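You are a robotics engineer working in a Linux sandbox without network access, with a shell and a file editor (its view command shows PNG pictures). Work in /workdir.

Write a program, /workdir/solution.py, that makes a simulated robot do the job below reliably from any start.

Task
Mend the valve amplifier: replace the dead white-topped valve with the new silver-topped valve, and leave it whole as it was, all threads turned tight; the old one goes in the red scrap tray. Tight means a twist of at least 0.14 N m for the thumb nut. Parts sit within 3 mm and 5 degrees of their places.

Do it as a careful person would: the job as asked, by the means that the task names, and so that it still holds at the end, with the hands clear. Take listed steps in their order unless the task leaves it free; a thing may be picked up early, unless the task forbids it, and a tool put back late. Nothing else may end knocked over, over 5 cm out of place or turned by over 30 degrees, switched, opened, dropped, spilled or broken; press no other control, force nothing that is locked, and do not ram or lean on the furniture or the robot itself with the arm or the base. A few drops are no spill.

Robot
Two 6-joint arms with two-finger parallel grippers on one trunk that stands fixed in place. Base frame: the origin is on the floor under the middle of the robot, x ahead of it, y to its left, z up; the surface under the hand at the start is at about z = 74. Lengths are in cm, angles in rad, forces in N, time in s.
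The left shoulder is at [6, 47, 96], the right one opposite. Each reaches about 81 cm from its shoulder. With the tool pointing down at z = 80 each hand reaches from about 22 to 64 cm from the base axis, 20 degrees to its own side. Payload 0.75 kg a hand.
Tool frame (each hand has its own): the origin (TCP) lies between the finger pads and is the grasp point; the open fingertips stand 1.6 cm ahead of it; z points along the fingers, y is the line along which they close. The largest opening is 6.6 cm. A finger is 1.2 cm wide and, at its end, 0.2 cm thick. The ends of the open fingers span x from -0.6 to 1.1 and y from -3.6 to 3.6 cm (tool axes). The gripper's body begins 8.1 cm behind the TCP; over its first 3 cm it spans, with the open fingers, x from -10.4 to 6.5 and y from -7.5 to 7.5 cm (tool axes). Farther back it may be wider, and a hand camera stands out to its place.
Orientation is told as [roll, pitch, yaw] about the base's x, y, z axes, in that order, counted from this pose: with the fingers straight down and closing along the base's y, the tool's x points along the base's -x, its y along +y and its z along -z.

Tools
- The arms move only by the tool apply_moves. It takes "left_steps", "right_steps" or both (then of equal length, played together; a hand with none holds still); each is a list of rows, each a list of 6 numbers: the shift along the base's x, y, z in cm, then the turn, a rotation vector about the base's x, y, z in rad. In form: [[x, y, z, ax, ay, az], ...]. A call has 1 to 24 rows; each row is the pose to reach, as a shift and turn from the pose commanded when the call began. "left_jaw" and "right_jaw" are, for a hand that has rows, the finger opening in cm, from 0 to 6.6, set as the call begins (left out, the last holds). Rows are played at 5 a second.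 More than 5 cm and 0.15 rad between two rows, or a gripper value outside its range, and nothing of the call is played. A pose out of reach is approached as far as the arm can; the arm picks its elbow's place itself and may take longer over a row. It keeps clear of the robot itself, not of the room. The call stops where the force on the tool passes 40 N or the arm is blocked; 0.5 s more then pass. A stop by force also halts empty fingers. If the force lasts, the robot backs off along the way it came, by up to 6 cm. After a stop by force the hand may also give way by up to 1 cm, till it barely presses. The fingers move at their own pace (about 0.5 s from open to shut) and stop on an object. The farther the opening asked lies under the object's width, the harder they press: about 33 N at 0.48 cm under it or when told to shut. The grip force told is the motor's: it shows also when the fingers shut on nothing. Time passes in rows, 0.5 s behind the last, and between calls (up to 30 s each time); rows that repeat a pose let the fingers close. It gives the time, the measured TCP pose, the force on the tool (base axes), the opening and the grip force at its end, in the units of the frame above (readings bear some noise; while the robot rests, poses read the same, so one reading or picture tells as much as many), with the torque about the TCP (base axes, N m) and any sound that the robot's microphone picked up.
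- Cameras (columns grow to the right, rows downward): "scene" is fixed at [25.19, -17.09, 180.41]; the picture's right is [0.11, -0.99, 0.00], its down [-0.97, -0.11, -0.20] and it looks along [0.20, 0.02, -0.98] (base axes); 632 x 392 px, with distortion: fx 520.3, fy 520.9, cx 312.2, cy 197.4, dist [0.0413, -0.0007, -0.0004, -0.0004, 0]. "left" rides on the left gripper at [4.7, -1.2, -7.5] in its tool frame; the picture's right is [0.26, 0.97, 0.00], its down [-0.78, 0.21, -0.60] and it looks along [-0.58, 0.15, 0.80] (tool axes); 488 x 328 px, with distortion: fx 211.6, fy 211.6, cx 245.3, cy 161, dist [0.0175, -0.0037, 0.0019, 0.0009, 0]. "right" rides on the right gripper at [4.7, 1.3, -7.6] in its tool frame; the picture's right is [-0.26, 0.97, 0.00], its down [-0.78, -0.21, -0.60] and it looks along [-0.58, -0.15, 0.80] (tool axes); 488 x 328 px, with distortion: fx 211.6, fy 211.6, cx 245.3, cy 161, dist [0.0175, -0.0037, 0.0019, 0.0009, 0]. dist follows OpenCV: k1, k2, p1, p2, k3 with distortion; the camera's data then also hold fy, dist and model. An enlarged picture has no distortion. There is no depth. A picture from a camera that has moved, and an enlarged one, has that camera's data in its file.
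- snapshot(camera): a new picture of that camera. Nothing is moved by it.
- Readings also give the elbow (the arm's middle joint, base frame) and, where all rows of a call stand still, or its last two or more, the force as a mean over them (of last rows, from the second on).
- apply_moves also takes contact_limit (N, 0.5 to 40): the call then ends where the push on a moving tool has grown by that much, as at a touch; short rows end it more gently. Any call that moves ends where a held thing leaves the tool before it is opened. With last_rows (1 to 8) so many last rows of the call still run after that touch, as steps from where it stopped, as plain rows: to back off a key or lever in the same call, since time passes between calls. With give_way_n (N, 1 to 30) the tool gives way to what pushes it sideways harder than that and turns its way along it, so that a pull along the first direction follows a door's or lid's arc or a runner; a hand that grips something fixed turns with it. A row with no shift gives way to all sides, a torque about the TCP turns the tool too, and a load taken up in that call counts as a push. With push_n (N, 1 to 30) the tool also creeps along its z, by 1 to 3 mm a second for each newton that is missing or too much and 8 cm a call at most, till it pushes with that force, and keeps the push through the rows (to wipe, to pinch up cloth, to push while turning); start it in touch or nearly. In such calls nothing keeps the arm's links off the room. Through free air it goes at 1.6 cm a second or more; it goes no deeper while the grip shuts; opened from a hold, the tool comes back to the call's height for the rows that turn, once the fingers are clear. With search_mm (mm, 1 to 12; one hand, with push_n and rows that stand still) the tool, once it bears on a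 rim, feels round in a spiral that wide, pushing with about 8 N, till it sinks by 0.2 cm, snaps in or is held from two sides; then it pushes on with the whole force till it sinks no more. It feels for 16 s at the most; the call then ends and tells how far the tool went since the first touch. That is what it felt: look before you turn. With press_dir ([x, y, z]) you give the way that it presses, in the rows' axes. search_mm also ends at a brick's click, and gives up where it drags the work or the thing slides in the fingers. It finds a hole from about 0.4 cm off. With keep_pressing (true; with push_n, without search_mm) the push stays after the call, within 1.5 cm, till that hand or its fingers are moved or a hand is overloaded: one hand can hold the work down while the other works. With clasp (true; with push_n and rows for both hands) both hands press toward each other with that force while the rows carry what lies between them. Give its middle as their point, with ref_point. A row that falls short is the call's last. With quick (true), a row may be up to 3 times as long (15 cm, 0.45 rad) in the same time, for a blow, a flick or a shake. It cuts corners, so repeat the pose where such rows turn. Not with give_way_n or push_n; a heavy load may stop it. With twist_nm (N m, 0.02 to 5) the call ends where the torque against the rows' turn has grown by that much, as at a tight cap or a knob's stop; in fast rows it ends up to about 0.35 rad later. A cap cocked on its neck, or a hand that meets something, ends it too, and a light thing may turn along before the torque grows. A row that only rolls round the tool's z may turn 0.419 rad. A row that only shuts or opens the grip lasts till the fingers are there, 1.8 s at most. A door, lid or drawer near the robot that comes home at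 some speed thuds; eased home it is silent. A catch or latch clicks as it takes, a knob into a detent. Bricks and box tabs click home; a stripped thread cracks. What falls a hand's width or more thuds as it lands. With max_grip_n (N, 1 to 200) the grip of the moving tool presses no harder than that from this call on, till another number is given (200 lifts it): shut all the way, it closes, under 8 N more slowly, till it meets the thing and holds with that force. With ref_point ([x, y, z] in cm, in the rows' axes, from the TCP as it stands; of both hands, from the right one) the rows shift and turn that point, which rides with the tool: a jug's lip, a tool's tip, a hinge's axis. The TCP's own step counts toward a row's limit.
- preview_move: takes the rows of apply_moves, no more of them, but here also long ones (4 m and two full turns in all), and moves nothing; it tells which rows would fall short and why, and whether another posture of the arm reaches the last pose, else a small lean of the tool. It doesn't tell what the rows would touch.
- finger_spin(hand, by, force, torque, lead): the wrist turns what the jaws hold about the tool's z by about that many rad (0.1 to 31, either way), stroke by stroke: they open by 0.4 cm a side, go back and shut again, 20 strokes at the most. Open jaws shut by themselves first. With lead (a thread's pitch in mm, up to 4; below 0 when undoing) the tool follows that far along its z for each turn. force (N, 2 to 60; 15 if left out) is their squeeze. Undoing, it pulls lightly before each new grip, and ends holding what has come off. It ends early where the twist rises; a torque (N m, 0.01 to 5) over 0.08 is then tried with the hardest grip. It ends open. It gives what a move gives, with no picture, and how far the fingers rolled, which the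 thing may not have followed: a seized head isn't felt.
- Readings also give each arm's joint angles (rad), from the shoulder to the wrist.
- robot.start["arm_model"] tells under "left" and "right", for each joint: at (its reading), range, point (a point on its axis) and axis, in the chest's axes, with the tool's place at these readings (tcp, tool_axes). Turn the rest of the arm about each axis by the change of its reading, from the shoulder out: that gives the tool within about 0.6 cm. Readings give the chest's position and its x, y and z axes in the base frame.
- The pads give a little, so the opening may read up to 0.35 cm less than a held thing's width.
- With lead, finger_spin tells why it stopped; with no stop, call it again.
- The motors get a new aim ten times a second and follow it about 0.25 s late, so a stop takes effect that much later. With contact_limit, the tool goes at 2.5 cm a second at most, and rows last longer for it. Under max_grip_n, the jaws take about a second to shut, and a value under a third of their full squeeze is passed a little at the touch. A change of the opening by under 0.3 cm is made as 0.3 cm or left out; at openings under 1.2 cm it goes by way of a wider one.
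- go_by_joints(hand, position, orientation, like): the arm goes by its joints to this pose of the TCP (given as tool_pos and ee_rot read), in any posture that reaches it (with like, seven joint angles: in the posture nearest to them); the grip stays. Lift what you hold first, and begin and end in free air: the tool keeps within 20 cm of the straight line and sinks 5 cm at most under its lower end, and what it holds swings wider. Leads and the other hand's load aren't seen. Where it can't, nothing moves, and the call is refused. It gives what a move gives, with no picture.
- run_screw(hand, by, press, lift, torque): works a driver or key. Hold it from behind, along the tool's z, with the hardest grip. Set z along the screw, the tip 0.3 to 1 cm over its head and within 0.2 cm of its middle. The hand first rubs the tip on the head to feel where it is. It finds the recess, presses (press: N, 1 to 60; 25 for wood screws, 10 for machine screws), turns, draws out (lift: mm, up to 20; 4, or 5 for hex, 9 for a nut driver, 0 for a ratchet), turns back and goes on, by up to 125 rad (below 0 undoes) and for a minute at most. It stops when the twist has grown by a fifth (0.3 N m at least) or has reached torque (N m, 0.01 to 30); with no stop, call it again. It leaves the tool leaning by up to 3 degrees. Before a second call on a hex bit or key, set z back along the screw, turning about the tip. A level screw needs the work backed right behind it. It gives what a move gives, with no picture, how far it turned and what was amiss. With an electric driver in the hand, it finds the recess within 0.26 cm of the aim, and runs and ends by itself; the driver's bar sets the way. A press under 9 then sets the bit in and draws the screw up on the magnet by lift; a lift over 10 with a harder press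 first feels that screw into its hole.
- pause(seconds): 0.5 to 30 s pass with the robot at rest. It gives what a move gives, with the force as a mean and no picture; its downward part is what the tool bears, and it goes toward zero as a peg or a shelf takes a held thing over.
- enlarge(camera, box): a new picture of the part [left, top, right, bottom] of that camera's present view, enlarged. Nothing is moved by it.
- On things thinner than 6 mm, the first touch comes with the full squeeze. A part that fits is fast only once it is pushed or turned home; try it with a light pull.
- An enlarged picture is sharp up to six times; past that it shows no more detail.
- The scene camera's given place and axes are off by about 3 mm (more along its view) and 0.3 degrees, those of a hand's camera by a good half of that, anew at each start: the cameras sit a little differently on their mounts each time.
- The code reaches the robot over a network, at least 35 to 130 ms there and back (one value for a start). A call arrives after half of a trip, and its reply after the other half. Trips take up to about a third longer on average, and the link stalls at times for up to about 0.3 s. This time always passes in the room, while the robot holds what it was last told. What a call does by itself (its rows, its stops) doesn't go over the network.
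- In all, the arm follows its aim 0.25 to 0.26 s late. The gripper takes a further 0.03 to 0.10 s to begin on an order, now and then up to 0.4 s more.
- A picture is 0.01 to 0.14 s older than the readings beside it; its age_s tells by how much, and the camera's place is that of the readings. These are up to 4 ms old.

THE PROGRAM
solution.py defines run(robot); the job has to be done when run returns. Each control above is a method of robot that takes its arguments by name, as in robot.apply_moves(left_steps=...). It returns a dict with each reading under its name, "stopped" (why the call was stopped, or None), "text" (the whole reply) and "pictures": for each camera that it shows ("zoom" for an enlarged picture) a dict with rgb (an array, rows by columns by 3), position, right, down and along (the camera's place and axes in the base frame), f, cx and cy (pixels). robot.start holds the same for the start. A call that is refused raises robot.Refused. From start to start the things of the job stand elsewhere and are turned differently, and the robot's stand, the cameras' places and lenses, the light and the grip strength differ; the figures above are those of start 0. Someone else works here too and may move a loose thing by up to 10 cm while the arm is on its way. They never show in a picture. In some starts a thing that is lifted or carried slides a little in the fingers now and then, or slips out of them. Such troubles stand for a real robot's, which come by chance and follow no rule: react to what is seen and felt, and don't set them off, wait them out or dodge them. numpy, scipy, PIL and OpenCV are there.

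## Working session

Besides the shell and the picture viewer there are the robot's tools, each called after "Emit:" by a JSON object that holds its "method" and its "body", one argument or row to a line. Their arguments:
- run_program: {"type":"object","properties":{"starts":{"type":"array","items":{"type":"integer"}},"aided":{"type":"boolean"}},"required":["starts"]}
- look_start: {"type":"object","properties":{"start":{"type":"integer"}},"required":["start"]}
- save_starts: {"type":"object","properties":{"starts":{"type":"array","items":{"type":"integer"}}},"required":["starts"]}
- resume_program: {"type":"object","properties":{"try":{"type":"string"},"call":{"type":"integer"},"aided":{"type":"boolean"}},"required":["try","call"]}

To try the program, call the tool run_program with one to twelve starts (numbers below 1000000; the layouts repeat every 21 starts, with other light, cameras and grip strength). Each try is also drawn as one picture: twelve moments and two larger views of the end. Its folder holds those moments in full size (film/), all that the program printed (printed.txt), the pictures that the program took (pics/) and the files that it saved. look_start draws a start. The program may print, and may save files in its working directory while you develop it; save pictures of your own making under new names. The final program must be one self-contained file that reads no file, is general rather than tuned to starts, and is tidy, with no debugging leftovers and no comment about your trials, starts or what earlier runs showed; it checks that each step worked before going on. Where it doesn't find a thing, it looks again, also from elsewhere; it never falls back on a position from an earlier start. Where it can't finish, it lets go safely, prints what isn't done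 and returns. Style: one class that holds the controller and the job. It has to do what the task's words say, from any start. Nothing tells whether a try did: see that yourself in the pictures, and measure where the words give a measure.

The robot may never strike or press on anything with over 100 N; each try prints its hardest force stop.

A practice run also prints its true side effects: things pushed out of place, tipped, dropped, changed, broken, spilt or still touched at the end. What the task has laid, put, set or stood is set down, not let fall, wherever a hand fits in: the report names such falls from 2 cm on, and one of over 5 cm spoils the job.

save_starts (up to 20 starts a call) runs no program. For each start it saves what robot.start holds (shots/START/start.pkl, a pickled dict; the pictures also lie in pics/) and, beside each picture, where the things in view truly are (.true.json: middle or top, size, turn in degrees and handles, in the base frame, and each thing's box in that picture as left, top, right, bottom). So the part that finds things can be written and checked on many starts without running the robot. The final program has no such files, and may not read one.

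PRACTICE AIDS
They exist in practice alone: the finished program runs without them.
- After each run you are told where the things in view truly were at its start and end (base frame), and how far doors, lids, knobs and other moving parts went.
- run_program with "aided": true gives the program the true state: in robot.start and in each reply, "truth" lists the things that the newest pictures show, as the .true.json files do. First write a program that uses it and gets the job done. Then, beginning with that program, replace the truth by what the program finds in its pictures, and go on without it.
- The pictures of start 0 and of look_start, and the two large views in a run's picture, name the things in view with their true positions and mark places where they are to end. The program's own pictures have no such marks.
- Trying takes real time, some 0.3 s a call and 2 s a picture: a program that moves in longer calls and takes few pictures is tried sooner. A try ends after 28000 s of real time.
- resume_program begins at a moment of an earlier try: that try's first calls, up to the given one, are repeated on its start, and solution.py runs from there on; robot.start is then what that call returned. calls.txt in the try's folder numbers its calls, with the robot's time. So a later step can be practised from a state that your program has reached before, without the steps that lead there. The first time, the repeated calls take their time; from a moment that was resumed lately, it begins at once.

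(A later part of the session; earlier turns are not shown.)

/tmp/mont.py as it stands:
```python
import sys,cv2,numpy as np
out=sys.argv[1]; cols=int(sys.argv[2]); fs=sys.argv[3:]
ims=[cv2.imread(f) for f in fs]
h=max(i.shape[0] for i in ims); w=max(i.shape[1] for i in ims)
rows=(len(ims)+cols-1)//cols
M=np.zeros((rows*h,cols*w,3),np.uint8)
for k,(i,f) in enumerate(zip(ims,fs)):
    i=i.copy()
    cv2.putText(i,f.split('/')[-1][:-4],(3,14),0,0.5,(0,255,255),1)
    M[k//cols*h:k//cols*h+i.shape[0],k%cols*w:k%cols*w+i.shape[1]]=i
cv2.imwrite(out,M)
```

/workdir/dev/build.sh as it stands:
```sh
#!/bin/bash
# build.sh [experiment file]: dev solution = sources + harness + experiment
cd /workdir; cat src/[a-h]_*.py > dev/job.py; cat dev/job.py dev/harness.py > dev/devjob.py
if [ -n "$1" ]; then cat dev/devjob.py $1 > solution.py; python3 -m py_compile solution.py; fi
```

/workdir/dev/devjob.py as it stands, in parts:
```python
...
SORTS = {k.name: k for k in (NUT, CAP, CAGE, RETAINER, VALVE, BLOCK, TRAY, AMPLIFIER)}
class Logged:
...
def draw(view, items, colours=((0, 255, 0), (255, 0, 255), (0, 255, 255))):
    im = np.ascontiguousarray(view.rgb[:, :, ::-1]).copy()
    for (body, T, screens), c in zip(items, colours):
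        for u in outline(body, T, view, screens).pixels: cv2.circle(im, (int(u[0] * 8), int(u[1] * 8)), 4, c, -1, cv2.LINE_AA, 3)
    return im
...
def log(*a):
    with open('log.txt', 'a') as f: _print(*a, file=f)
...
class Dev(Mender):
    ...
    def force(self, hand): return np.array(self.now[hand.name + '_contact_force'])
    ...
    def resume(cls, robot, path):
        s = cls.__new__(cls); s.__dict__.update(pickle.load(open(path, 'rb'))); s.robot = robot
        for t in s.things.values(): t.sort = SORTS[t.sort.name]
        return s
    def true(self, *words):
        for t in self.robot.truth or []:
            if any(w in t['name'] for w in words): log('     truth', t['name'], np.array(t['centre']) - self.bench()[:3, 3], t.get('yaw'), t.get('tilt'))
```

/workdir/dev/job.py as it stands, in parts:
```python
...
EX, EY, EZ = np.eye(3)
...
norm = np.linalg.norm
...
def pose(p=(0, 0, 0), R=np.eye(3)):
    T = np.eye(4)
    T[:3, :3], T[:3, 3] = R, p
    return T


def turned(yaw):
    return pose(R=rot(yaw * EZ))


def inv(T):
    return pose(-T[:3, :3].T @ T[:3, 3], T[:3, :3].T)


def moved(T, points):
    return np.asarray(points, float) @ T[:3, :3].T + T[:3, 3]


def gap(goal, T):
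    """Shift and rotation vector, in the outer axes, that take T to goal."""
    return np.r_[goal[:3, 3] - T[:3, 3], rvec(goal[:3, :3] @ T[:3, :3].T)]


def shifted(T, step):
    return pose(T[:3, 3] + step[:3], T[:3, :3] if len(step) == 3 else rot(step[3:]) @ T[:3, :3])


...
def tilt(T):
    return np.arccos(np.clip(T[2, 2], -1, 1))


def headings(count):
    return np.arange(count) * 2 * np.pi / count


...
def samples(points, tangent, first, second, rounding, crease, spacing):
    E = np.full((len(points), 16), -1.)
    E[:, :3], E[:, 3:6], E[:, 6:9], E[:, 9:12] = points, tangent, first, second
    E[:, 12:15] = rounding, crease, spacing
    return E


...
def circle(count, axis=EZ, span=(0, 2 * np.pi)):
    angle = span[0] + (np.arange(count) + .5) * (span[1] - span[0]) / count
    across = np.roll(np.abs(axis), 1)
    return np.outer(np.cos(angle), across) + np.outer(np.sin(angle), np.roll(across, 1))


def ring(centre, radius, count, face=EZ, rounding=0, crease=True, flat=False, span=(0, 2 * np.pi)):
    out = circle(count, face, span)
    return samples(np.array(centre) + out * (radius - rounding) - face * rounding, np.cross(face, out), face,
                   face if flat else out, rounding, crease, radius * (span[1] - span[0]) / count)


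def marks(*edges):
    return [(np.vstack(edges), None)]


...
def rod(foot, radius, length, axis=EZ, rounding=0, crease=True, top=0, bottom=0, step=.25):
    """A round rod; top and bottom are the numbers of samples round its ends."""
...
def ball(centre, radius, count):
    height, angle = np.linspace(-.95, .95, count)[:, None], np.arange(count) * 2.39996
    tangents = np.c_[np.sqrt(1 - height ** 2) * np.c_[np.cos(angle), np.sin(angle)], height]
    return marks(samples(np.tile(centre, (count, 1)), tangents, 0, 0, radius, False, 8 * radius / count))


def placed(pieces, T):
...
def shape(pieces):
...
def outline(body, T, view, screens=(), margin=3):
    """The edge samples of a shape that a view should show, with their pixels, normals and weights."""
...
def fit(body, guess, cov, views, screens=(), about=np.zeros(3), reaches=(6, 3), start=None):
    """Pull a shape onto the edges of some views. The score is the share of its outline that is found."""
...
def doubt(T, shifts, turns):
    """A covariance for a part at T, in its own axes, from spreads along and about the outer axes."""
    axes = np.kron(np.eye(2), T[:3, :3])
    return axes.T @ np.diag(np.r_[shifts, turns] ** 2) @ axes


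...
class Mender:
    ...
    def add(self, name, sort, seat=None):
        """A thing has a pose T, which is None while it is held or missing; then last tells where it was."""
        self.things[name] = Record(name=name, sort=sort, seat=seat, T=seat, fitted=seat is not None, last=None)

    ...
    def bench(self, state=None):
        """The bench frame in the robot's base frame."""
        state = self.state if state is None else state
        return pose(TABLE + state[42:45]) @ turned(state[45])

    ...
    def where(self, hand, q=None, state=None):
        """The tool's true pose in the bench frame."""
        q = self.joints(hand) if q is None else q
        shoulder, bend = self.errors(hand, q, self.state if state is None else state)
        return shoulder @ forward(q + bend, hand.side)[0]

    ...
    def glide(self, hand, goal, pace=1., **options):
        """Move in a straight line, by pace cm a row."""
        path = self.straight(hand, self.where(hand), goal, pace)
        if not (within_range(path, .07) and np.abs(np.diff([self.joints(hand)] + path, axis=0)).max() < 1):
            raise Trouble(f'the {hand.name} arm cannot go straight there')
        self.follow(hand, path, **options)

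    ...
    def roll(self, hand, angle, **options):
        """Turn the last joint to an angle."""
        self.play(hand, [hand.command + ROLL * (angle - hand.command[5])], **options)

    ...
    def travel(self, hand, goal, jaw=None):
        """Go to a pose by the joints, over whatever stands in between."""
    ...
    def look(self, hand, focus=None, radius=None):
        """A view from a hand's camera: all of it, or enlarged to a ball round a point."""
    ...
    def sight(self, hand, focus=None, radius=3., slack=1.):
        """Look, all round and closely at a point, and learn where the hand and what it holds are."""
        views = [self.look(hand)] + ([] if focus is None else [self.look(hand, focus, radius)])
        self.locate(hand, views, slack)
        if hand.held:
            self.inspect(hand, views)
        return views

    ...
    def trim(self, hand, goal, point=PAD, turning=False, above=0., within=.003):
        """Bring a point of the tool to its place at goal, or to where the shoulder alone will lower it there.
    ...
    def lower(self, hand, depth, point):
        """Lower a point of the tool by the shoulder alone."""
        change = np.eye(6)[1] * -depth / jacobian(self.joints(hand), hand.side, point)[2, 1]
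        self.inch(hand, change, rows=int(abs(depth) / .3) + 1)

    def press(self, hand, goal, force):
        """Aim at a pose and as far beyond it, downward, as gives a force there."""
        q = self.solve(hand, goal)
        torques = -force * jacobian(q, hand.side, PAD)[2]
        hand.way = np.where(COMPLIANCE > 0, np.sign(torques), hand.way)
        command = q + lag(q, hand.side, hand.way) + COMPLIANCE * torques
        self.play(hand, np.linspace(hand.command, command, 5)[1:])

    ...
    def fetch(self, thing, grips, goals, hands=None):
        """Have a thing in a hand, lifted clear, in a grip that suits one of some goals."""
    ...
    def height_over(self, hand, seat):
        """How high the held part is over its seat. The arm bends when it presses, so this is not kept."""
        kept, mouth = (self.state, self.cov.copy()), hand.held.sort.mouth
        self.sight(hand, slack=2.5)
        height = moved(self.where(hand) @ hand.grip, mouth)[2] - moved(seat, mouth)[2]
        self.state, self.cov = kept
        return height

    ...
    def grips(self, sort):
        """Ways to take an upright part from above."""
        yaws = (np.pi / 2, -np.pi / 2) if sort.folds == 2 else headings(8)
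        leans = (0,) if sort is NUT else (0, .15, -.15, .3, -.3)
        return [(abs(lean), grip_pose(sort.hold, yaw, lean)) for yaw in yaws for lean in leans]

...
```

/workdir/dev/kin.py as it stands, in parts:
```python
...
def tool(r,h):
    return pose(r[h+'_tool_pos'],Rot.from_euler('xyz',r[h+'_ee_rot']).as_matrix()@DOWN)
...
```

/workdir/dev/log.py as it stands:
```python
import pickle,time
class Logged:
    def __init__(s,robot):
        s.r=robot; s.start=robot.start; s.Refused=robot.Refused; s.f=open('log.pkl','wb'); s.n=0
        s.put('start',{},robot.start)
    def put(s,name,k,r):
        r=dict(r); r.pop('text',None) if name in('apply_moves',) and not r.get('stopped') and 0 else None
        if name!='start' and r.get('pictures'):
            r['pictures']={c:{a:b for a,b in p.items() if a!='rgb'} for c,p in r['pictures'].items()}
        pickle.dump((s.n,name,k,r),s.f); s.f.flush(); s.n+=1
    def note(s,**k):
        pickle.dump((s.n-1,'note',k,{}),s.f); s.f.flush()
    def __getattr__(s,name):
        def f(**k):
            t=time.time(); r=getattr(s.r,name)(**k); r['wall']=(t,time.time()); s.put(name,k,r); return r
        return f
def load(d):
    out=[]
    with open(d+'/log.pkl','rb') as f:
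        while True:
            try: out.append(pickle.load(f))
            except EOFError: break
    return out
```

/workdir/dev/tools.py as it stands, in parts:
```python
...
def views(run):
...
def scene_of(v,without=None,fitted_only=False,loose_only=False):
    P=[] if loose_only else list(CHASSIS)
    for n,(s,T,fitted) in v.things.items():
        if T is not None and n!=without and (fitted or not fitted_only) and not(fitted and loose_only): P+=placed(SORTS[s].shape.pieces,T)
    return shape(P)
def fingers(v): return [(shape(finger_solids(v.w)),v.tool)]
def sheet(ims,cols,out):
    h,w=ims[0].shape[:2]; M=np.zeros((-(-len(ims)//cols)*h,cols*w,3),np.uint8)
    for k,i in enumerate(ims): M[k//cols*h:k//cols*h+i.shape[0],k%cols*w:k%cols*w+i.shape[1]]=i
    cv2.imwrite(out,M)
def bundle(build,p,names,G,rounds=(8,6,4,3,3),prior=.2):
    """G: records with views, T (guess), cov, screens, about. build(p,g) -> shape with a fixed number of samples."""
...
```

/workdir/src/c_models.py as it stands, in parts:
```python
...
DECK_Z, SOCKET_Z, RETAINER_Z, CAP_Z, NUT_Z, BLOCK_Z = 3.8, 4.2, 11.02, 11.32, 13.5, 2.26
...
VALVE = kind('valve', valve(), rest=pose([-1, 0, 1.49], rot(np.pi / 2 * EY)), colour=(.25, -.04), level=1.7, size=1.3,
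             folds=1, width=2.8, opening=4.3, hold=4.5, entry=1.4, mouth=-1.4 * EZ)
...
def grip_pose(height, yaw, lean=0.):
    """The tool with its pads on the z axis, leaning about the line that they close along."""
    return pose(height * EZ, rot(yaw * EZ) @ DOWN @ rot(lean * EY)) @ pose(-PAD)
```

View /tmp/m.png

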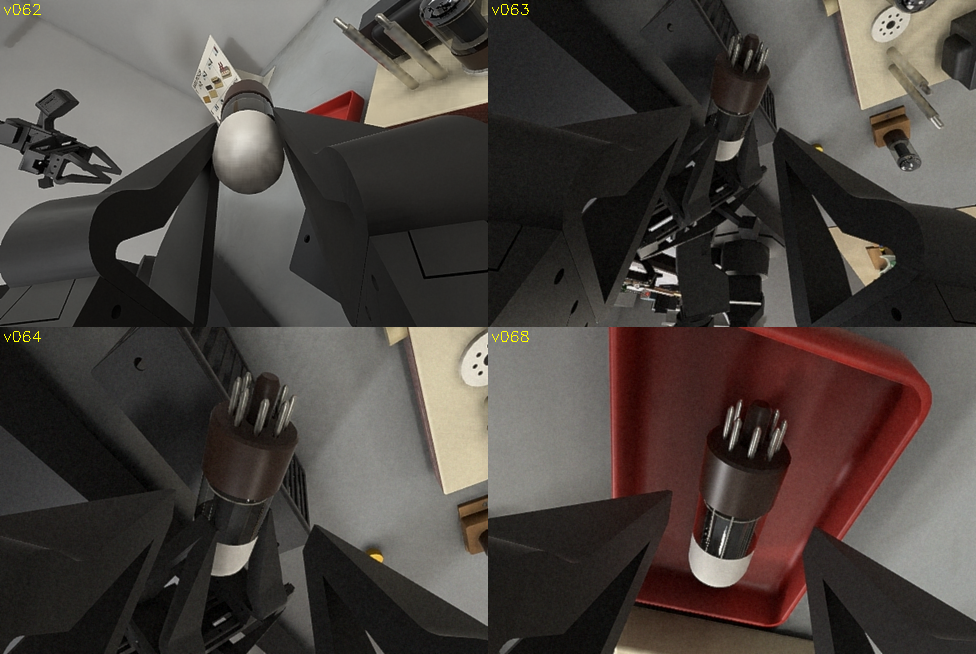

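```bash
cd /workdir; ls shots/16/pics | head; python3 - <<'E'
import json,glob
seen=set()
for f in glob.glob('shots/16/pics/*true.json'):
    d=json.load(open(f))
    for t in (d if isinstance(d,list) else d.get('things',d)):
        s=str({k:v for k,v in t.items() if k!='box'})
        if ('valve' in s or 'nut' in s) and s not in seen: seen.add(s); print(s)
E
python3 - <<'E'
import sys; sys.path.insert(0,'/workdir/dev')
from tools import *
V=views('022_start16')
ims=[]
for n,z in ((61,4.2),(61,4.5),(70,2.26)):
    v=V[n]; T=v.things['right valve' if n==61 else 'new valve'][1].copy(); T[2,3]=z
    im=draw(v,[(VALVE.shape,T,fingers(v))]); e=outline(VALVE.shape,T,v); c=e.pixels.mean(0).astype(int)
    ims.append(cv2.resize(im[max(0,c[1]-100):c[1]+100,c[0]-70:c[0]+70],(336,480),interpolation=cv2.INTER_CUBIC))
sheet(ims,3,'/tmp/m.png')
E
```

```text
000_left.json
000_left.png
000_left.true.json
000_right.json
000_right.png
000_right.true.json
000_scene.json
000_scene.png
000_scene.true.json
{'name': 'valve cage', 'centre': [45.7, -5.0, 82.6], 'size': [18.0, 5.6, 9.8], 'yaw': -90.0, 'tilt': 0, 'foot_top_z': [77.7, 87.5]}
{'name': 'silver-topped valve', 'centre': [45.7, -2.6, 81.1], 'size': [3.0, 3.0, 8.5], 'yaw': -90.0, 'tilt': 0, 'foot_top_z': [76.8, 85.4]}
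{'name': 'silver-topped valve', 'centre': [37.1, -33.7, 75.5], 'size': [3.0, 3.0, 8.5], 'yaw': -41.0, 'tilt': 91, 'foot_top_z': [73.9, 77.1]}
{'name': 'thumb nut', 'centre': [45.7, 2.8, 88.2], 'size': [2.2, 2.2, 1.4], 'yaw': -90.0, 'tilt': 0, 'foot_top_z': [87.5, 88.9]}
{'name': 'thumb nut', 'centre': [45.7, -12.8, 88.2], 'size': [2.2, 2.2, 1.4], 'yaw': -90.0, 'tilt': 0, 'foot_top_z': [87.5, 88.9]}
{'name': 'dead white-topped valve', 'centre': [45.7, -7.4, 81.1], 'size': [3.0, 3.0, 8.5], 'yaw': -90.0, 'tilt': 0, 'foot_top_z': [76.8, 85.4]}
```

View /tmp/m.png

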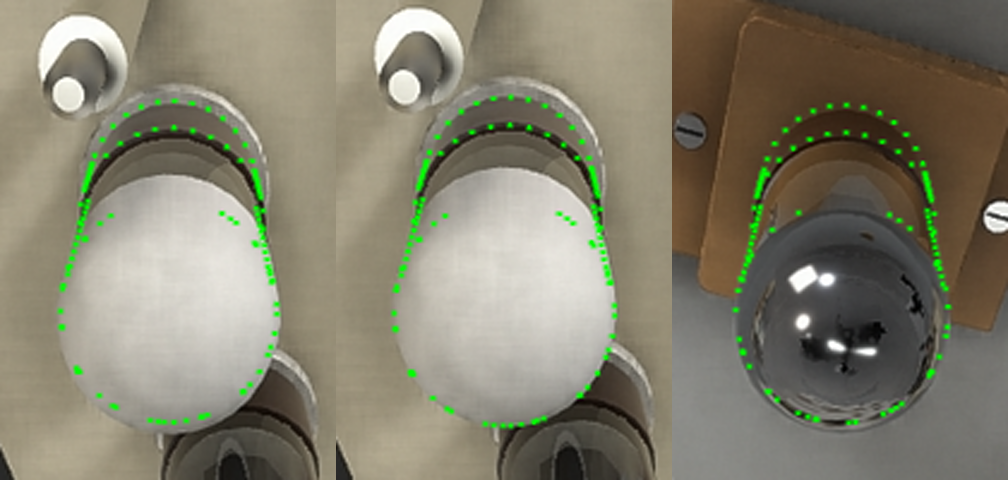

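```bash
cd /workdir; python3 - <<'E'
import sys; sys.path.insert(0,'/workdir/dev')
from tools import *
yaw=lambda T:round(np.degrees(np.arctan2(T[1,0],T[0,0])),1)
for run in('018_start16','018_start13'):
  L=load('/workdir/runs/'+run)
  for n,name,k,r in L:
    if name=='note' and 'tool' in k and 12<=k['nv']<=29:
        T=k['tool']@k['grip'] if k['held']=='new valve' else k['things']['new valve'][1]
        print(run,k['nv'],k['held'],yaw(T),np.degrees(tilt(T)).round(1),end=' | ')
    if name=='enlarge' and r.get('truth'):
        print([ (t['yaw'],t['tilt']) for t in r['truth'] if 'silver' in t['name'] and t['centre'][1]<-20],end=' ')
  print()
L=load('/workdir/runs/022_start16')
for n,name,k,r in L:
    if name=='note' and 'tool' in k and k['nv'] in(69,70,71,74,294):
        T=k['tool']@k['grip'] if k['held']=='new valve' else k['things']['new valve'][1]
        print(k['nv'],k['held'],yaw(T),np.degrees(tilt(T)).round(1),'bench',yaw(k['bench']))
E
```

```text
018_start16 12 new valve 120.3 0.5 | 018_start16 13 new valve 120.3 0.5 | 018_start16 14 new valve 120.4 1.3 | 018_start16 15 new valve 119.8 0.4 | 018_start16 16 new valve 119.8 0.4 | 018_start16 17 new valve 119.8 0.3 | 018_start16 18 new valve 119.8 0.3 | 018_start16 19 new valve 119.7 0.9 | 018_start16 20 None 119.7 0.0 | 018_start16 21 None 119.7 0.0 | 018_start16 22 None 119.7 0.1 | 018_start16 23 None 119.7 0.1 | 018_start16 24 right nut 119.7 0.1 | 018_start16 25 right nut 119.7 0.1 | 
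018_start13 12 None -53.9 90.0 | 018_start13 13 None -53.9 90.0 | 018_start13 14 new valve 105.1 0.1 | 018_start13 15 new valve 105.1 0.1 | 018_start13 16 new valve 105.4 0.6 | 018_start13 17 new valve 105.6 0.4 | 018_start13 18 new valve 105.6 0.4 | 018_start13 19 new valve 105.2 0.4 | 018_start13 20 new valve 105.2 0.4 | 018_start13 21 new valve 105.1 1.1 | 018_start13 22 new valve 105.3 0.2 | 018_start13 23 new valve 105.3 0.2 | 018_start13 24 new valve 103.9 0.8 | 018_start13 25 new valve 104.3 1.1 | 018_start13 26 new valve 104.3 1.1 | 018_start13 27 new valve 104.4 1.2 | 018_start13 28 None 104.4 0.0 | 018_start13 29 None 104.4 0.0 | 
69 None 119.7 0.1 bench -0.0
70 None 119.7 0.1 bench -0.0
71 new valve -179.4 0.3 bench -0.0
74 new valve 180.0 0.2 bench -0.0
294 new valve 179.9 0.8 bench 0.2
```

```bash
cd /workdir; cat > /tmp/exp.py <<'E'

def run(robot):
    s = Dev.resume(Logged(robot), '/workdir/runs/022_start16/state_9.pkl'); h = s.right
    v = s.things['new valve']; v.T[2, 3] = BLOCK_Z; seat = s.things['right valve'].seat
    def truth():
        s.look(h); log('   truth', [(np.array(t['centre']) - s.bench()[:3, 3] - 2.875 * EZ, t['yaw'], t['tilt']) for t in s.robot.truth if 'silver' in t['name'] and t['centre'][1] < -5])
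    s.travel(h, shifted(seat, 12 * EZ) @ grip_pose(0, 0), jaw=6); s.sight(h, seat[:3, 3], 2.2)
    s.spot = lambda *a, **k: Record(good=True)
    hand, seat = s.fetch(v, s.grips(VALVE), [(0, seat @ turned(y)) for y in headings(8)]); truth()
    s.inspect = lambda *a, **k: None
    log(np.degrees(gap(s.where(h) @ h.grip, pose())[5]))
    entry = shifted(seat, 1.4 * EZ); point = moved(h.grip, VALVE.mouth)
    s.travel(h, shifted(entry, 2 * EZ) @ inv(h.grip)); s.sight(h); s.glide(h, shifted(entry, .55 * EZ) @ inv(h.grip), .5); s.sight(h)
    s.trim(h, entry @ inv(h.grip), point, True, .55); truth()
    s.lower(h, 1.4, point); s.height_over(h, seat); truth()
    for k in range(12):
        s.roll(h, h.command[5] + .08); log(k, gap(s.where(h) @ h.grip, seat), s.force(h), s.now['right_torque']); truth()
        if (s.where(h) @ h.grip)[2, 3] < 5: break
    for f in (2, 8, 14):
        s.press(h, s.where(h) @ pose() * 0 + pose(seat[:3, 3], (s.where(h) @ h.grip)[:3, :3]) @ inv(h.grip), f); s.height_over(h, seat); truth()
E
dev/build.sh /tmp/exp.py
```

```text
(no output)
```

Emit:
{"method": "resume_program", "body": {
  "try": "022_start16",
  "call": 301,
  "aided": true
}}

```text
start 16: the program ran to its end; ended at 542 s after 46 calls; force stops 0; side effects: amp valve1 is still touched; picture: runs/023_start16/film.png
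truly, at the start (base frame, cm): valve cage middle [45.7, -5.0, 82.6], turned -90.0 degrees; silver-topped valve middle [45.7, -2.6, 81.1], turned -90.0 degrees; silver-topped valve middle [37.1, -33.7, 75.5], turned -41.0 degrees; thumb nut middle [45.7, 2.8, 88.2], turned -90.0 degrees; thumb nut middle [45.7, -12.8, 88.2], turned -90.0 degrees; dead white-topped valve middle [45.7, -7.4, 81.1], turned -90.0 degrees; amp scrap top [46.0, 18.2, 74.4], turned -90.0 degrees; amplifier chassis middle [48.0, -5.0, 81.3], turned -90.0 degrees; red scrap tray middle [46.0, 18.2, 75.4], turned -90.0 degrees
truly, at the end (base frame, cm): valve retainer middle [33.2, -37.9, 74.2], turned -90.0 degrees; valve cage middle [28.3, -3.6, 78.9], turned -91.0 degrees; silver-topped valve middle [45.7, -2.6, 81.1], turned -90.0 degrees; silver-topped valve middle [45.8, -7.3, 81.1], turned -45.0 degrees; push-on cap middle [28.4, -28.2, 74.8], turned 45.0 degrees; push-on cap middle [28.4, -23.2, 74.8], turned -135.0 degrees; thumb nut middle [33.8, 11.1, 74.7], turned -142.0 degrees; thumb nut middle [33.5, -26.1, 74.7], turned -137.0 degrees; dead white-topped valve middle [45.8, 18.4, 75.9], turned 1.0 degrees; amp scrap top [45.6, 18.2, 74.4], turned -89.0 degrees; amplifier chassis middle [47.9, -5.0, 81.3], turned -90.0 degrees; red scrap tray middle [45.6, 18.2, 75.4], turned -89.0 degrees; amplifier leaflet middle [73.5, -18.2, 87.3], turned -100.0 degrees; pickup cover middle [51.5, 51.5, 74.9], turned -90.0 degrees; cream coil middle [47.5, 64.0, 74.6], turned -86.0 degrees
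```

```bash
cd /workdir; grep -v locate runs/023_start16/log.txt | cut -c1-170 | head -60
```

```text
[504s c304] plan new valve 0.08 0.2s right [ 0.48  0.51  1.7  -0.02  0.91 -0.04] -> [ 0.  -2.4  4.2] [ 0.8   0.87  0.95 -0.02  1.3  -0.77]
  trim [ 0.01  0.02 -0.04] -> [ 0.01  0.02 -0.04] [0.1 0.2 0. ] 0 calls
[516s c311] grasp new valve 2.7 [1.5 1.2 7.6]
   truth [(array([  0.06, -22.29,   5.55]), -63.0, 0)]
119.06915421444906
  trim [-0.06  0.02  0.48] -> [0.16 0.09 0.37] [ 0.2 -0.3  0.1] 2 calls
   truth [(array([ 0.44, -2.42,  5.68]), -10.0, 1)]
[529s c323] height new valve seen 1.27 joints [ 0.01 -0.16  1.21] force [ -9.4 -10.2  10.4]
   truth [(array([ 0.34, -2.62,  5.18]), -10.0, 1)]
0 [-0.04 -0.07  1.3  -0.    0.01 -0.06] [-10.2 -10.5  10.6] [0.11, 0.02, 0.18]
   truth [(array([ 0.34, -2.62,  5.28]), -14.0, 1)]
1 [-0.07 -0.1   1.24 -0.    0.01 -0.15] [ 4.2  4.  15.3] [-0.28, 0.38, 0.07]
   truth [(array([ 0.34, -2.62,  5.28]), -19.0, 1)]
2 [-0.   -0.03  1.35 -0.    0.01 -0.24] [-11.1 -10.6   9.6] [0.15, -0.03, 0.1]
   truth [(array([ 0.34, -2.62,  5.28]), -24.0, 1)]
3 [-0.04 -0.07  1.35 -0.    0.01 -0.31] [-10.5 -11.7  11.7] [0.15, -0.01, 0.07]
   truth [(array([ 0.34, -2.62,  5.28]), -28.0, 1)]
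4 [ 0.02 -0.08  1.3  -0.01  0.01 -0.4 ] [-10.5 -11.1  11.6] [0.06, -0.06, 0.02]
   truth [(array([ 0.44, -2.62,  5.28]), -33.0, 1)]
5 [ 0.01 -0.02  1.12 -0.    0.01 -0.49] [ 2.4  2.2 11.3] [-0.32, 0.3, -0.1]
   truth [(array([ 0.44, -2.62,  5.18]), -39.0, 3)]
6 [ 0.01 -0.02  0.73 -0.    0.01 -0.57] [0.6 0.2 3.5] [0.01, 0.09, -0.1]
   truth [(array([ 0.44, -2.52,  4.68]), -44.0, 3)]
[537s c340] height new valve seen 0.36 joints [ 0.02 -0.    0.36] force [ 1.7  2.9 12.8]
   truth [(array([ 0.44, -2.62,  4.28]), -44.0, 3)]
[539s c343] height new valve seen 0.33 joints [ 0.06 -0.01  0.32] force [-1.1 -0.1 15.8]
   truth [(array([ 0.44, -2.62,  4.28]), -45.0, 3)]
[541s c346] height new valve seen 0.28 joints [0.02 0.02 0.28] force [-7.8 -7.3 18.6]
   truth [(array([ 0.44, -2.62,  4.18]), -45.0, 3)]
```

View /workdir/runs/023_start16/v070.png

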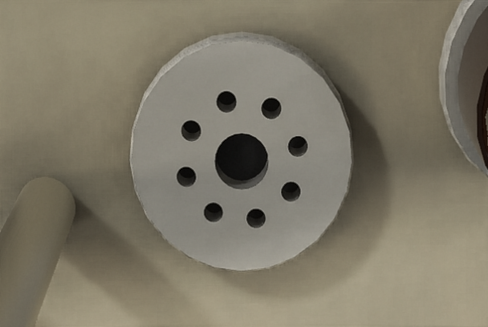

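```bash
cd /workdir; python3 - <<'E'
import sys; sys.path.insert(0,'/workdir/dev')
from tools import *
V=views('022_start16')
print('chassis score vs hand z offset')
for n in (45,55,60,71,73,76):
    v=V[n]; body=scene_of(v,fitted_only=True); scr=fingers(v)+([(SORTS['valve'].shape,v.tool@v.grip)] if v.held else [])
    out=[]
    for dz in np.arange(-.4,.41,.1):
        f=fit(body,pose(dz*EZ),np.diag([.3,.3,.003,.02,.02,.02])**2,[v],scr,reaches=(5,3,3)); out.append(f.score)
    print(n,np.round(out,2))
print('held valve score vs z offset')
ims=[]
for n in (62,72,74):
    v=V[n]; out=[]; F=[]
    for dz in np.arange(-.5,.31,.1):
        f=fit(VALVE.shape,v.tool@v.grip@pose(dz*EZ),np.diag([.1,.1,.003,.02,.02,.001])**2,[v],fingers(v),4.5*EZ,reaches=(4,3,3)); out.append(f.score); F.append(f)
    print(n,np.round(out,2))
    for k in (2,5):
        im=draw(v,[(VALVE.shape,F[k].T,fingers(v))]); c=outline(VALVE.shape,F[k].T,v).pixels; lo=(c.min(0)-8).astype(int); hi=(c.max(0)+8).astype(int)
        if n!=74: ims.append(cv2.resize(im[lo[1]:hi[1],lo[0]:hi[0]],(300,480),interpolation=cv2.INTER_CUBIC))
sheet(ims,4,'/tmp/m.png')
E
```

```text
chassis score vs hand z offset
45 [0.62 0.67 0.71 0.75 0.76 0.74 0.69 0.64 0.59]
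55 [0.55 0.6  0.7  0.78 0.8  0.75 0.68 0.59 0.53]
60 [0.61 0.66 0.7  0.7  0.68 0.67 0.62 0.57 0.52]
71 [0.52 0.56 0.66 0.73 0.73 0.71 0.66 0.61 0.56]
73 [0.56 0.57 0.63 0.73 0.73 0.67 0.6  0.55 0.49]
76 [0.52 0.55 0.57 0.68 0.74 0.7  0.61 0.56 0.5 ]
held valve score vs z offset
62 [0.57 0.65 0.67 0.73 0.81 0.82 0.8  0.56 0.55]
72 [0.62 0.62 0.67 0.7  0.66 0.64 0.62 0.57 0.53]
74 [0.51 0.53 0.55 0.58 0.6  0.56 0.57 0.47 0.47]
```

View /tmp/m.png

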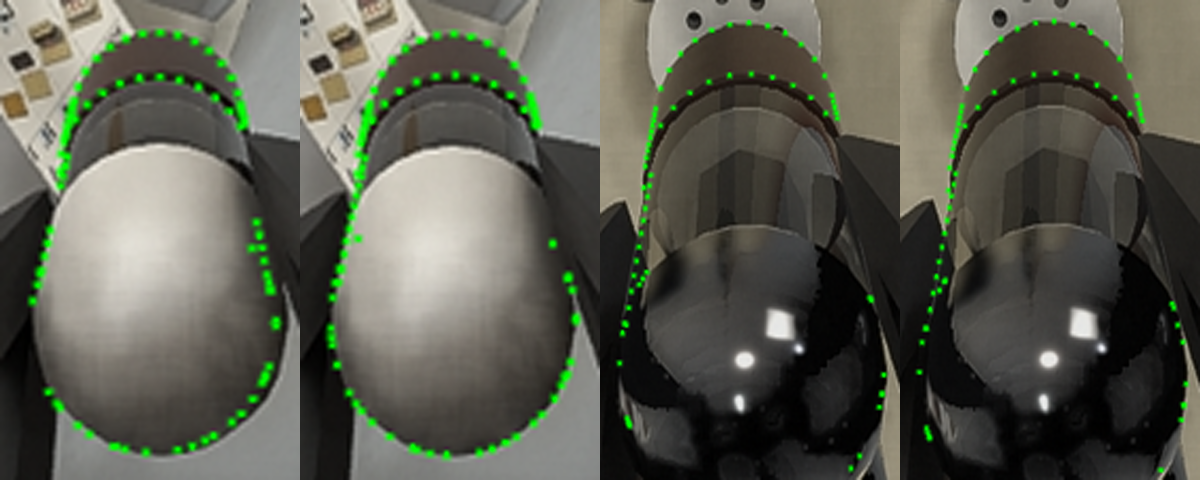

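```bash
cd /workdir; cat > /tmp/cmp.py <<'E'
import sys; sys.path.insert(0,'/workdir/dev')
from tools import *
run,word=sys.argv[1:3]
yaw=lambda T:round(np.degrees(np.arctan2(T[1,0],T[0,0])),1)
L=load('/workdir/runs/'+run); tr=None
for n,name,k,r in L:
    if name=='enlarge': tr=r.get('truth')
    if name=='note' and 'tool' in k and k['held'] and word in k['held']:
        T=k['bench']@k['tool']@k['grip']; s=SORTS[k['things'][k['held']][0]]; m=moved(T,{'valve':2.875,'thumb nut':.73,'cap':.85,'cage':4.85,'retainer':.15}[s.name]*EZ)
        c=min(tr,key=lambda t:norm(np.array(t['centre'])-m)) if tr else None
        if c: print(k['nv'],k['held'],'believed',m,yaw(T),'truth-believed',np.array(c['centre'])-m,c['yaw'],c['tilt'],'w',k['w'])
E
python3 /tmp/cmp.py 023_start16 valve | head -8; grep locate runs/023_start16/log.txt | head -5
```

```text
  v69 locate r 0.65 n598 far 1.2 [0.06 0.04 0.02] [ 0.1  0.1 -0.1] 
  v71 locate r 0.49 n249 far 1.8 [0.09 0.06 0.05] [-0.2  0.2 -0.4] 
  v74 locate r 0.71 n246 far 0.9 [-0.03 -0.02  0.02] [-0.1 -0.1 -0.2] 
  v75 locate r 0.73 n249 far 0.8 [ 0.01  0.01 -0.  ] [ 0.2 -0.  -0. ] 
  v77 locate r 0.75 n254 far 0.6 [-0.05  0.02  0.06] [-0.1 -0.1  0.1] Traceback (most recent call last):
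  File "/tmp/cmp.py", line 10, in <module>
    c=min(tr,key=lambda t:norm(np.array(t['centre'])-m)) if tr else None
      ~~~^^^^^^^^^^^^^^^^^^^^^^^^^^^^^^^^^^^^^^^^^^^^^^^
  File "/tmp/cmp.py", line 10, in <lambda>
    c=min(tr,key=lambda t:norm(np.array(t['centre'])-m)) if tr else None
                                        ~^^^^^^^^^^
KeyError: 'centre'
```

```bash
cd /workdir; sed -i "s/c=min(tr,key=/c=min([t for t in tr if 'centre' in t],key=/" /tmp/cmp.py; python3 /tmp/cmp.py 023_start16 valve | cut -c1-150| sed -n '1,7p;18,30p'; python3 /tmp/mont.py /tmp/m.png 2 runs/023_start16/d071.jpg runs/023_start16/v073.png runs/023_start16/v076.png runs/023_start16/d074.jpg
```

```text
73 new valve believed [ 45.11 -26.82  82.68] 119.0 truth-believed [ 0.29 -0.18 -0.18] -63.0 0 w 2.7
74 new valve believed [45.19 -6.97 84.45] -179.3 truth-believed [ 0.31 -0.13 -0.35] -10.0 1 w 2.66
75 new valve believed [45.28 -7.08 83.02] 179.8 truth-believed [ 0.32 -0.12 -0.32] -10.0 1 w 2.66
76 new valve believed [45.5  -7.01 82.89] 180.0 truth-believed [ 0.3  -0.09 -0.29] -10.0 1 w 2.66
77 new valve believed [45.41 -7.24 82.33] 179.9 truth-believed [ 0.29 -0.06 -0.23] -10.0 1 w 2.66
78 new valve believed [45.41 -7.24 82.33] 179.9 truth-believed [ 0.29 -0.06 -0.23] -10.0 1 w 2.66
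79 new valve believed [45.34 -7.14 82.42] 176.4 truth-believed [ 0.36 -0.16 -0.22] -14.0 1 w 2.66
90 new valve believed [45.41 -7.09 81.41] 146.3 truth-believed [ 0.39 -0.21 -0.31] -45.0 3 w 2.66
91 new valve believed [45.41 -7.09 81.41] 146.3 truth-believed [ 0.39 -0.21 -0.31] -45.0 3 w 2.66
```

View /tmp/m.png

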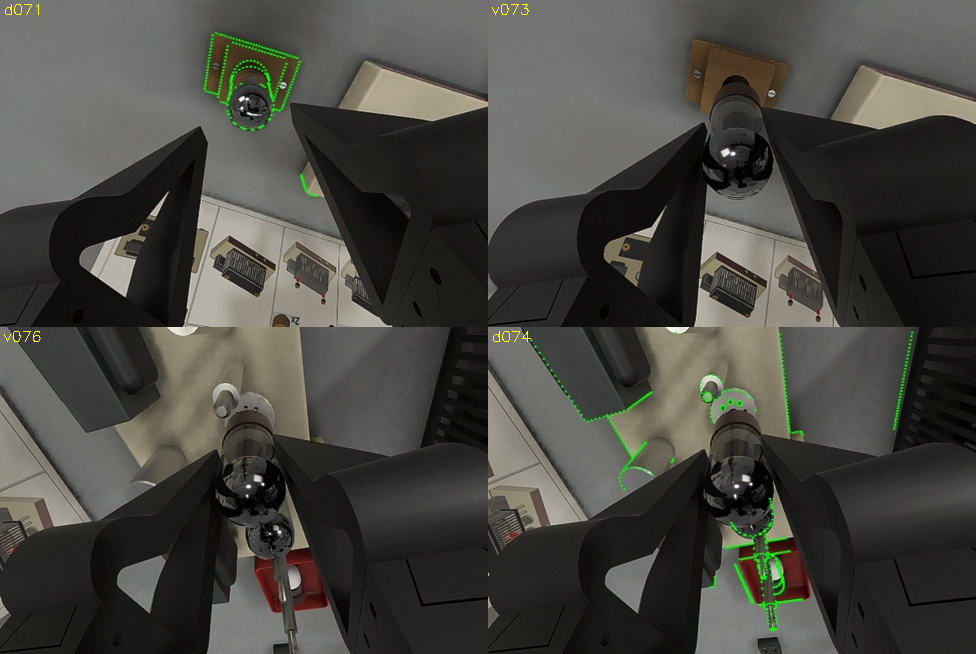

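```bash
cd /workdir; cat > /tmp/bv.py <<'E'
import sys; sys.path.insert(0,'/workdir/dev')
from tools import *
V=views('022_start16'); W=views('018_start16'); X=views('018_start13')
def build(p,g):
    return shape(rod([0,0,0],p['rb'],p['hb'],rounding=.03,top=32,bottom=32,step=.2)+placed(rod([0,0,0],p['rg'],3.7,step=.3),pose(2*EZ))
      +ball([0,0,p['hd']],p['rd'],48)+rod([0,0,5.7],.8,1.1,step=0)+rod([0,0,0],.39,1.4,-EZ,.15,False,top=12)
      +marks(ring([0,0,p['hc']],p['rg'],32,flat=False,crease=True)))
def G(v,T,sz,st=.02,sxy=.15): return Record(views=[v],T=T,cov=doubt(T,[sxy,sxy,sz],[st,st,st]),screens=fingers(v),about=3*EZ)
p=dict(rb=1.49,hb=2,rg=1.39,hd=5.7,rd=1.41,hc=5.2)
def build(p,g):
    coat=samples(circle(32)*p['rg']+p['hc']*EZ,np.cross(EZ,circle(32)),circle(32),circle(32),0,True,.27)
    return shape(rod([0,0,0],p['rb'],p['hb'],rounding=.03,top=32,bottom=32,step=.2)+rod([0,0,2],p['rg'],3.7,step=.3)
      +ball([0,0,p['hd']],p['rd'],48)+rod([0,0,5.7],.8,1.1,step=0)+rod([0,0,0],.39,1.4,-EZ,.15,False,top=12)+marks(coat))
held=lambda v,dz=0:v.tool@v.grip@pose(dz*EZ)
new=[G(V[n],held(V[n],-.28),.03) for n in (72,74,77,80,240)]+[G(W[n],held(W[n]),.2) for n in (13,16,18)]+[G(X[n],held(X[n]),.2) for n in (15,18)]+[G(W[11],W[11].things['new valve'][1],.1,sxy=.3)]
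dead=[G(V[61],pose([0,-2.4,4.2]),.03,.005),G(V[62],held(V[62],-.31),.05),G(V[64],V[65].things['right valve'][1] if 0 else V[64].things['right valve'][1]@pose(),.4,sxy=.5),G(V[66],held(V[66]),.2),G(V[68],V[68].things['right valve'][1],.1,sxy=.3)]
ims=[]
for name,S in(('new',new),('dead',dead[:2]+dead[3:])):
    q=bundle(build,p,list(p),S,rounds=(6,5,4,3,3))
    for g in (S[0],S[5 if name=='new' else 2],S[-1]):
        v=g.views[0]; b=build(q,g); im=draw(v,[(b,g.T,g.screens)]); c=outline(b,g.T,v).pixels; m=((c.min(0)+c.max(0))/2).astype(int); r=int((c.max(0)-c.min(0)).max()/2+8)
        im=np.pad(im,((200,200),(200,200),(0,0))); ims.append(cv2.resize(im[m[1]+200-r:m[1]+200+r,m[0]+200-r:m[0]+200+r],(400,400),interpolation=cv2.INTER_CUBIC))
sheet(ims,3,'/tmp/m.png')
E
python3 /tmp/bv.py
```

```text
scores [0.64 0.52 0.56 0.57 0.6  0.64 0.71 0.68 0.65 0.68 0.59]
rb=1.477±0.006 hb=1.981±0.013 rg=1.399±0.007 hd=5.752±0.025 rd=1.400±0.009 hc=5.221±0.023
scores [0.56 0.79 0.6  0.63]
rb=1.480±0.014 hb=2.026±0.043 rg=1.430±0.011 hd=5.861±0.064 rd=1.431±0.016 hc=5.375±0.099
```

View /tmp/m.png

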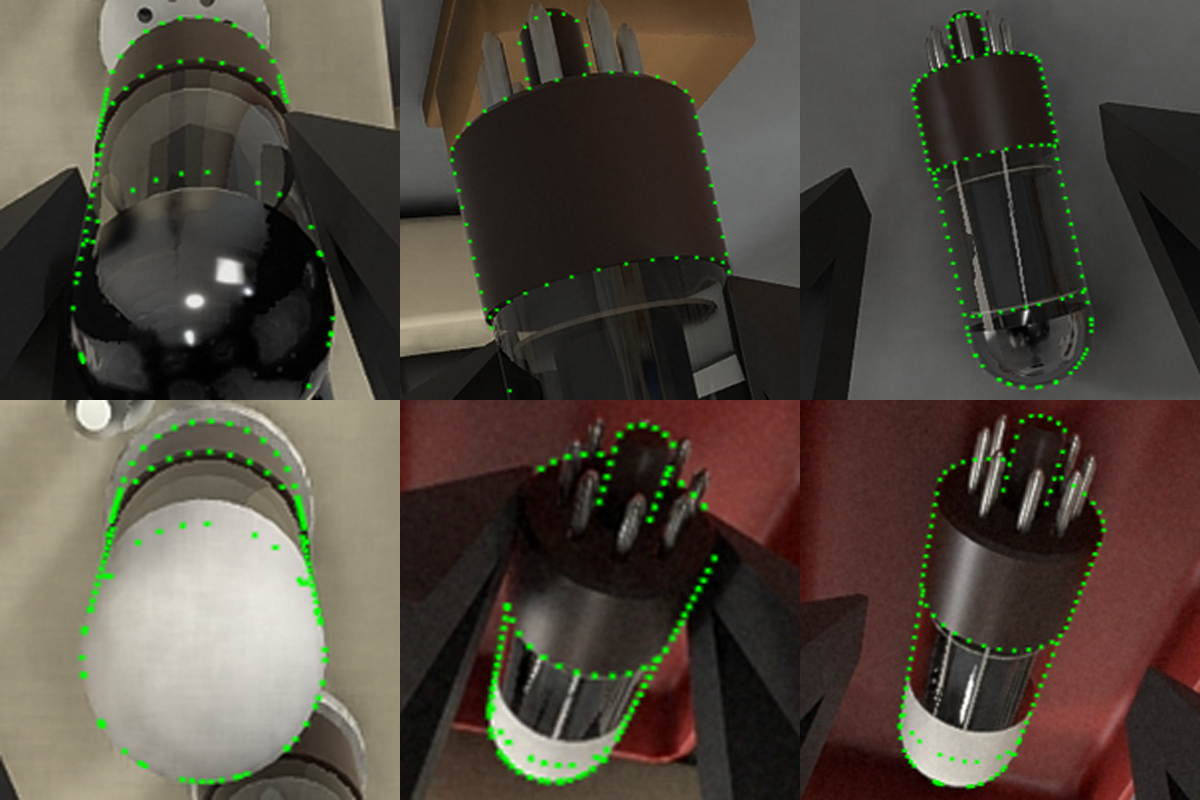

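```bash
cd /workdir; python3 /tmp/mont.py /tmp/m.png 2 runs/022_start16/i037.jpg runs/022_start16/i042.jpg; python3 - <<'E'
import sys; sys.path.insert(0,'dev')
from log import load
from job import *
np.set_printoptions(precision=2, suppress=True, linewidth=200)
for n,name,k,r in load('/workdir/runs/022_start16'):
    if name=='apply_moves' and 72<=n<=80:
        print(n,len(k['right_steps']),k.get('right_jaw'),r['right_tool_pos'],r['right_ee_rot'],r['right_contact_force'],r['right_grip_width'],r['right_gripper_force'])
E
```

```text
72 1 None [45.63, -4.89, 86.5] [-0.028, -0.293, 1.578] [-1.4, -0.9, 2.5] 6.58 0.1
73 2 0 [45.63, -4.93, 86.31] [-0.028, -0.291, 1.58] [5.5, 4.1, 7.7] 5.55 33.2
74 5 None [45.6, -5.03, 88.01] [-0.026, -0.288, 1.571] [2.1, 2.0, -1.5] 5.57 33.3
75 8 None [45.69, -5.16, 98.5] [-0.022, -0.278, 1.564] [-12.7, -11.8, -6.5] 5.57 33.1
76 17 None [28.33, -2.88, 84.72] [-0.022, -0.29, 1.588] [0.4, 0.5, 1.7] 5.57 33.2
78 2 None [28.55, -2.41, 84.34] [-0.031, -0.317, 1.588] [-0.2, -0.9, 20.7] 5.57 33.7
79 7 None [28.71, -2.06, 84.28] [-0.04, -0.337, 1.586] [-1.1, -4.7, 27.7] 5.57 33.4
80 2 6.6 [28.75, -2.04, 84.3] [-0.042, -0.341, 1.587] [3.6, 5.4, 1.0] 6.58 0.1
```

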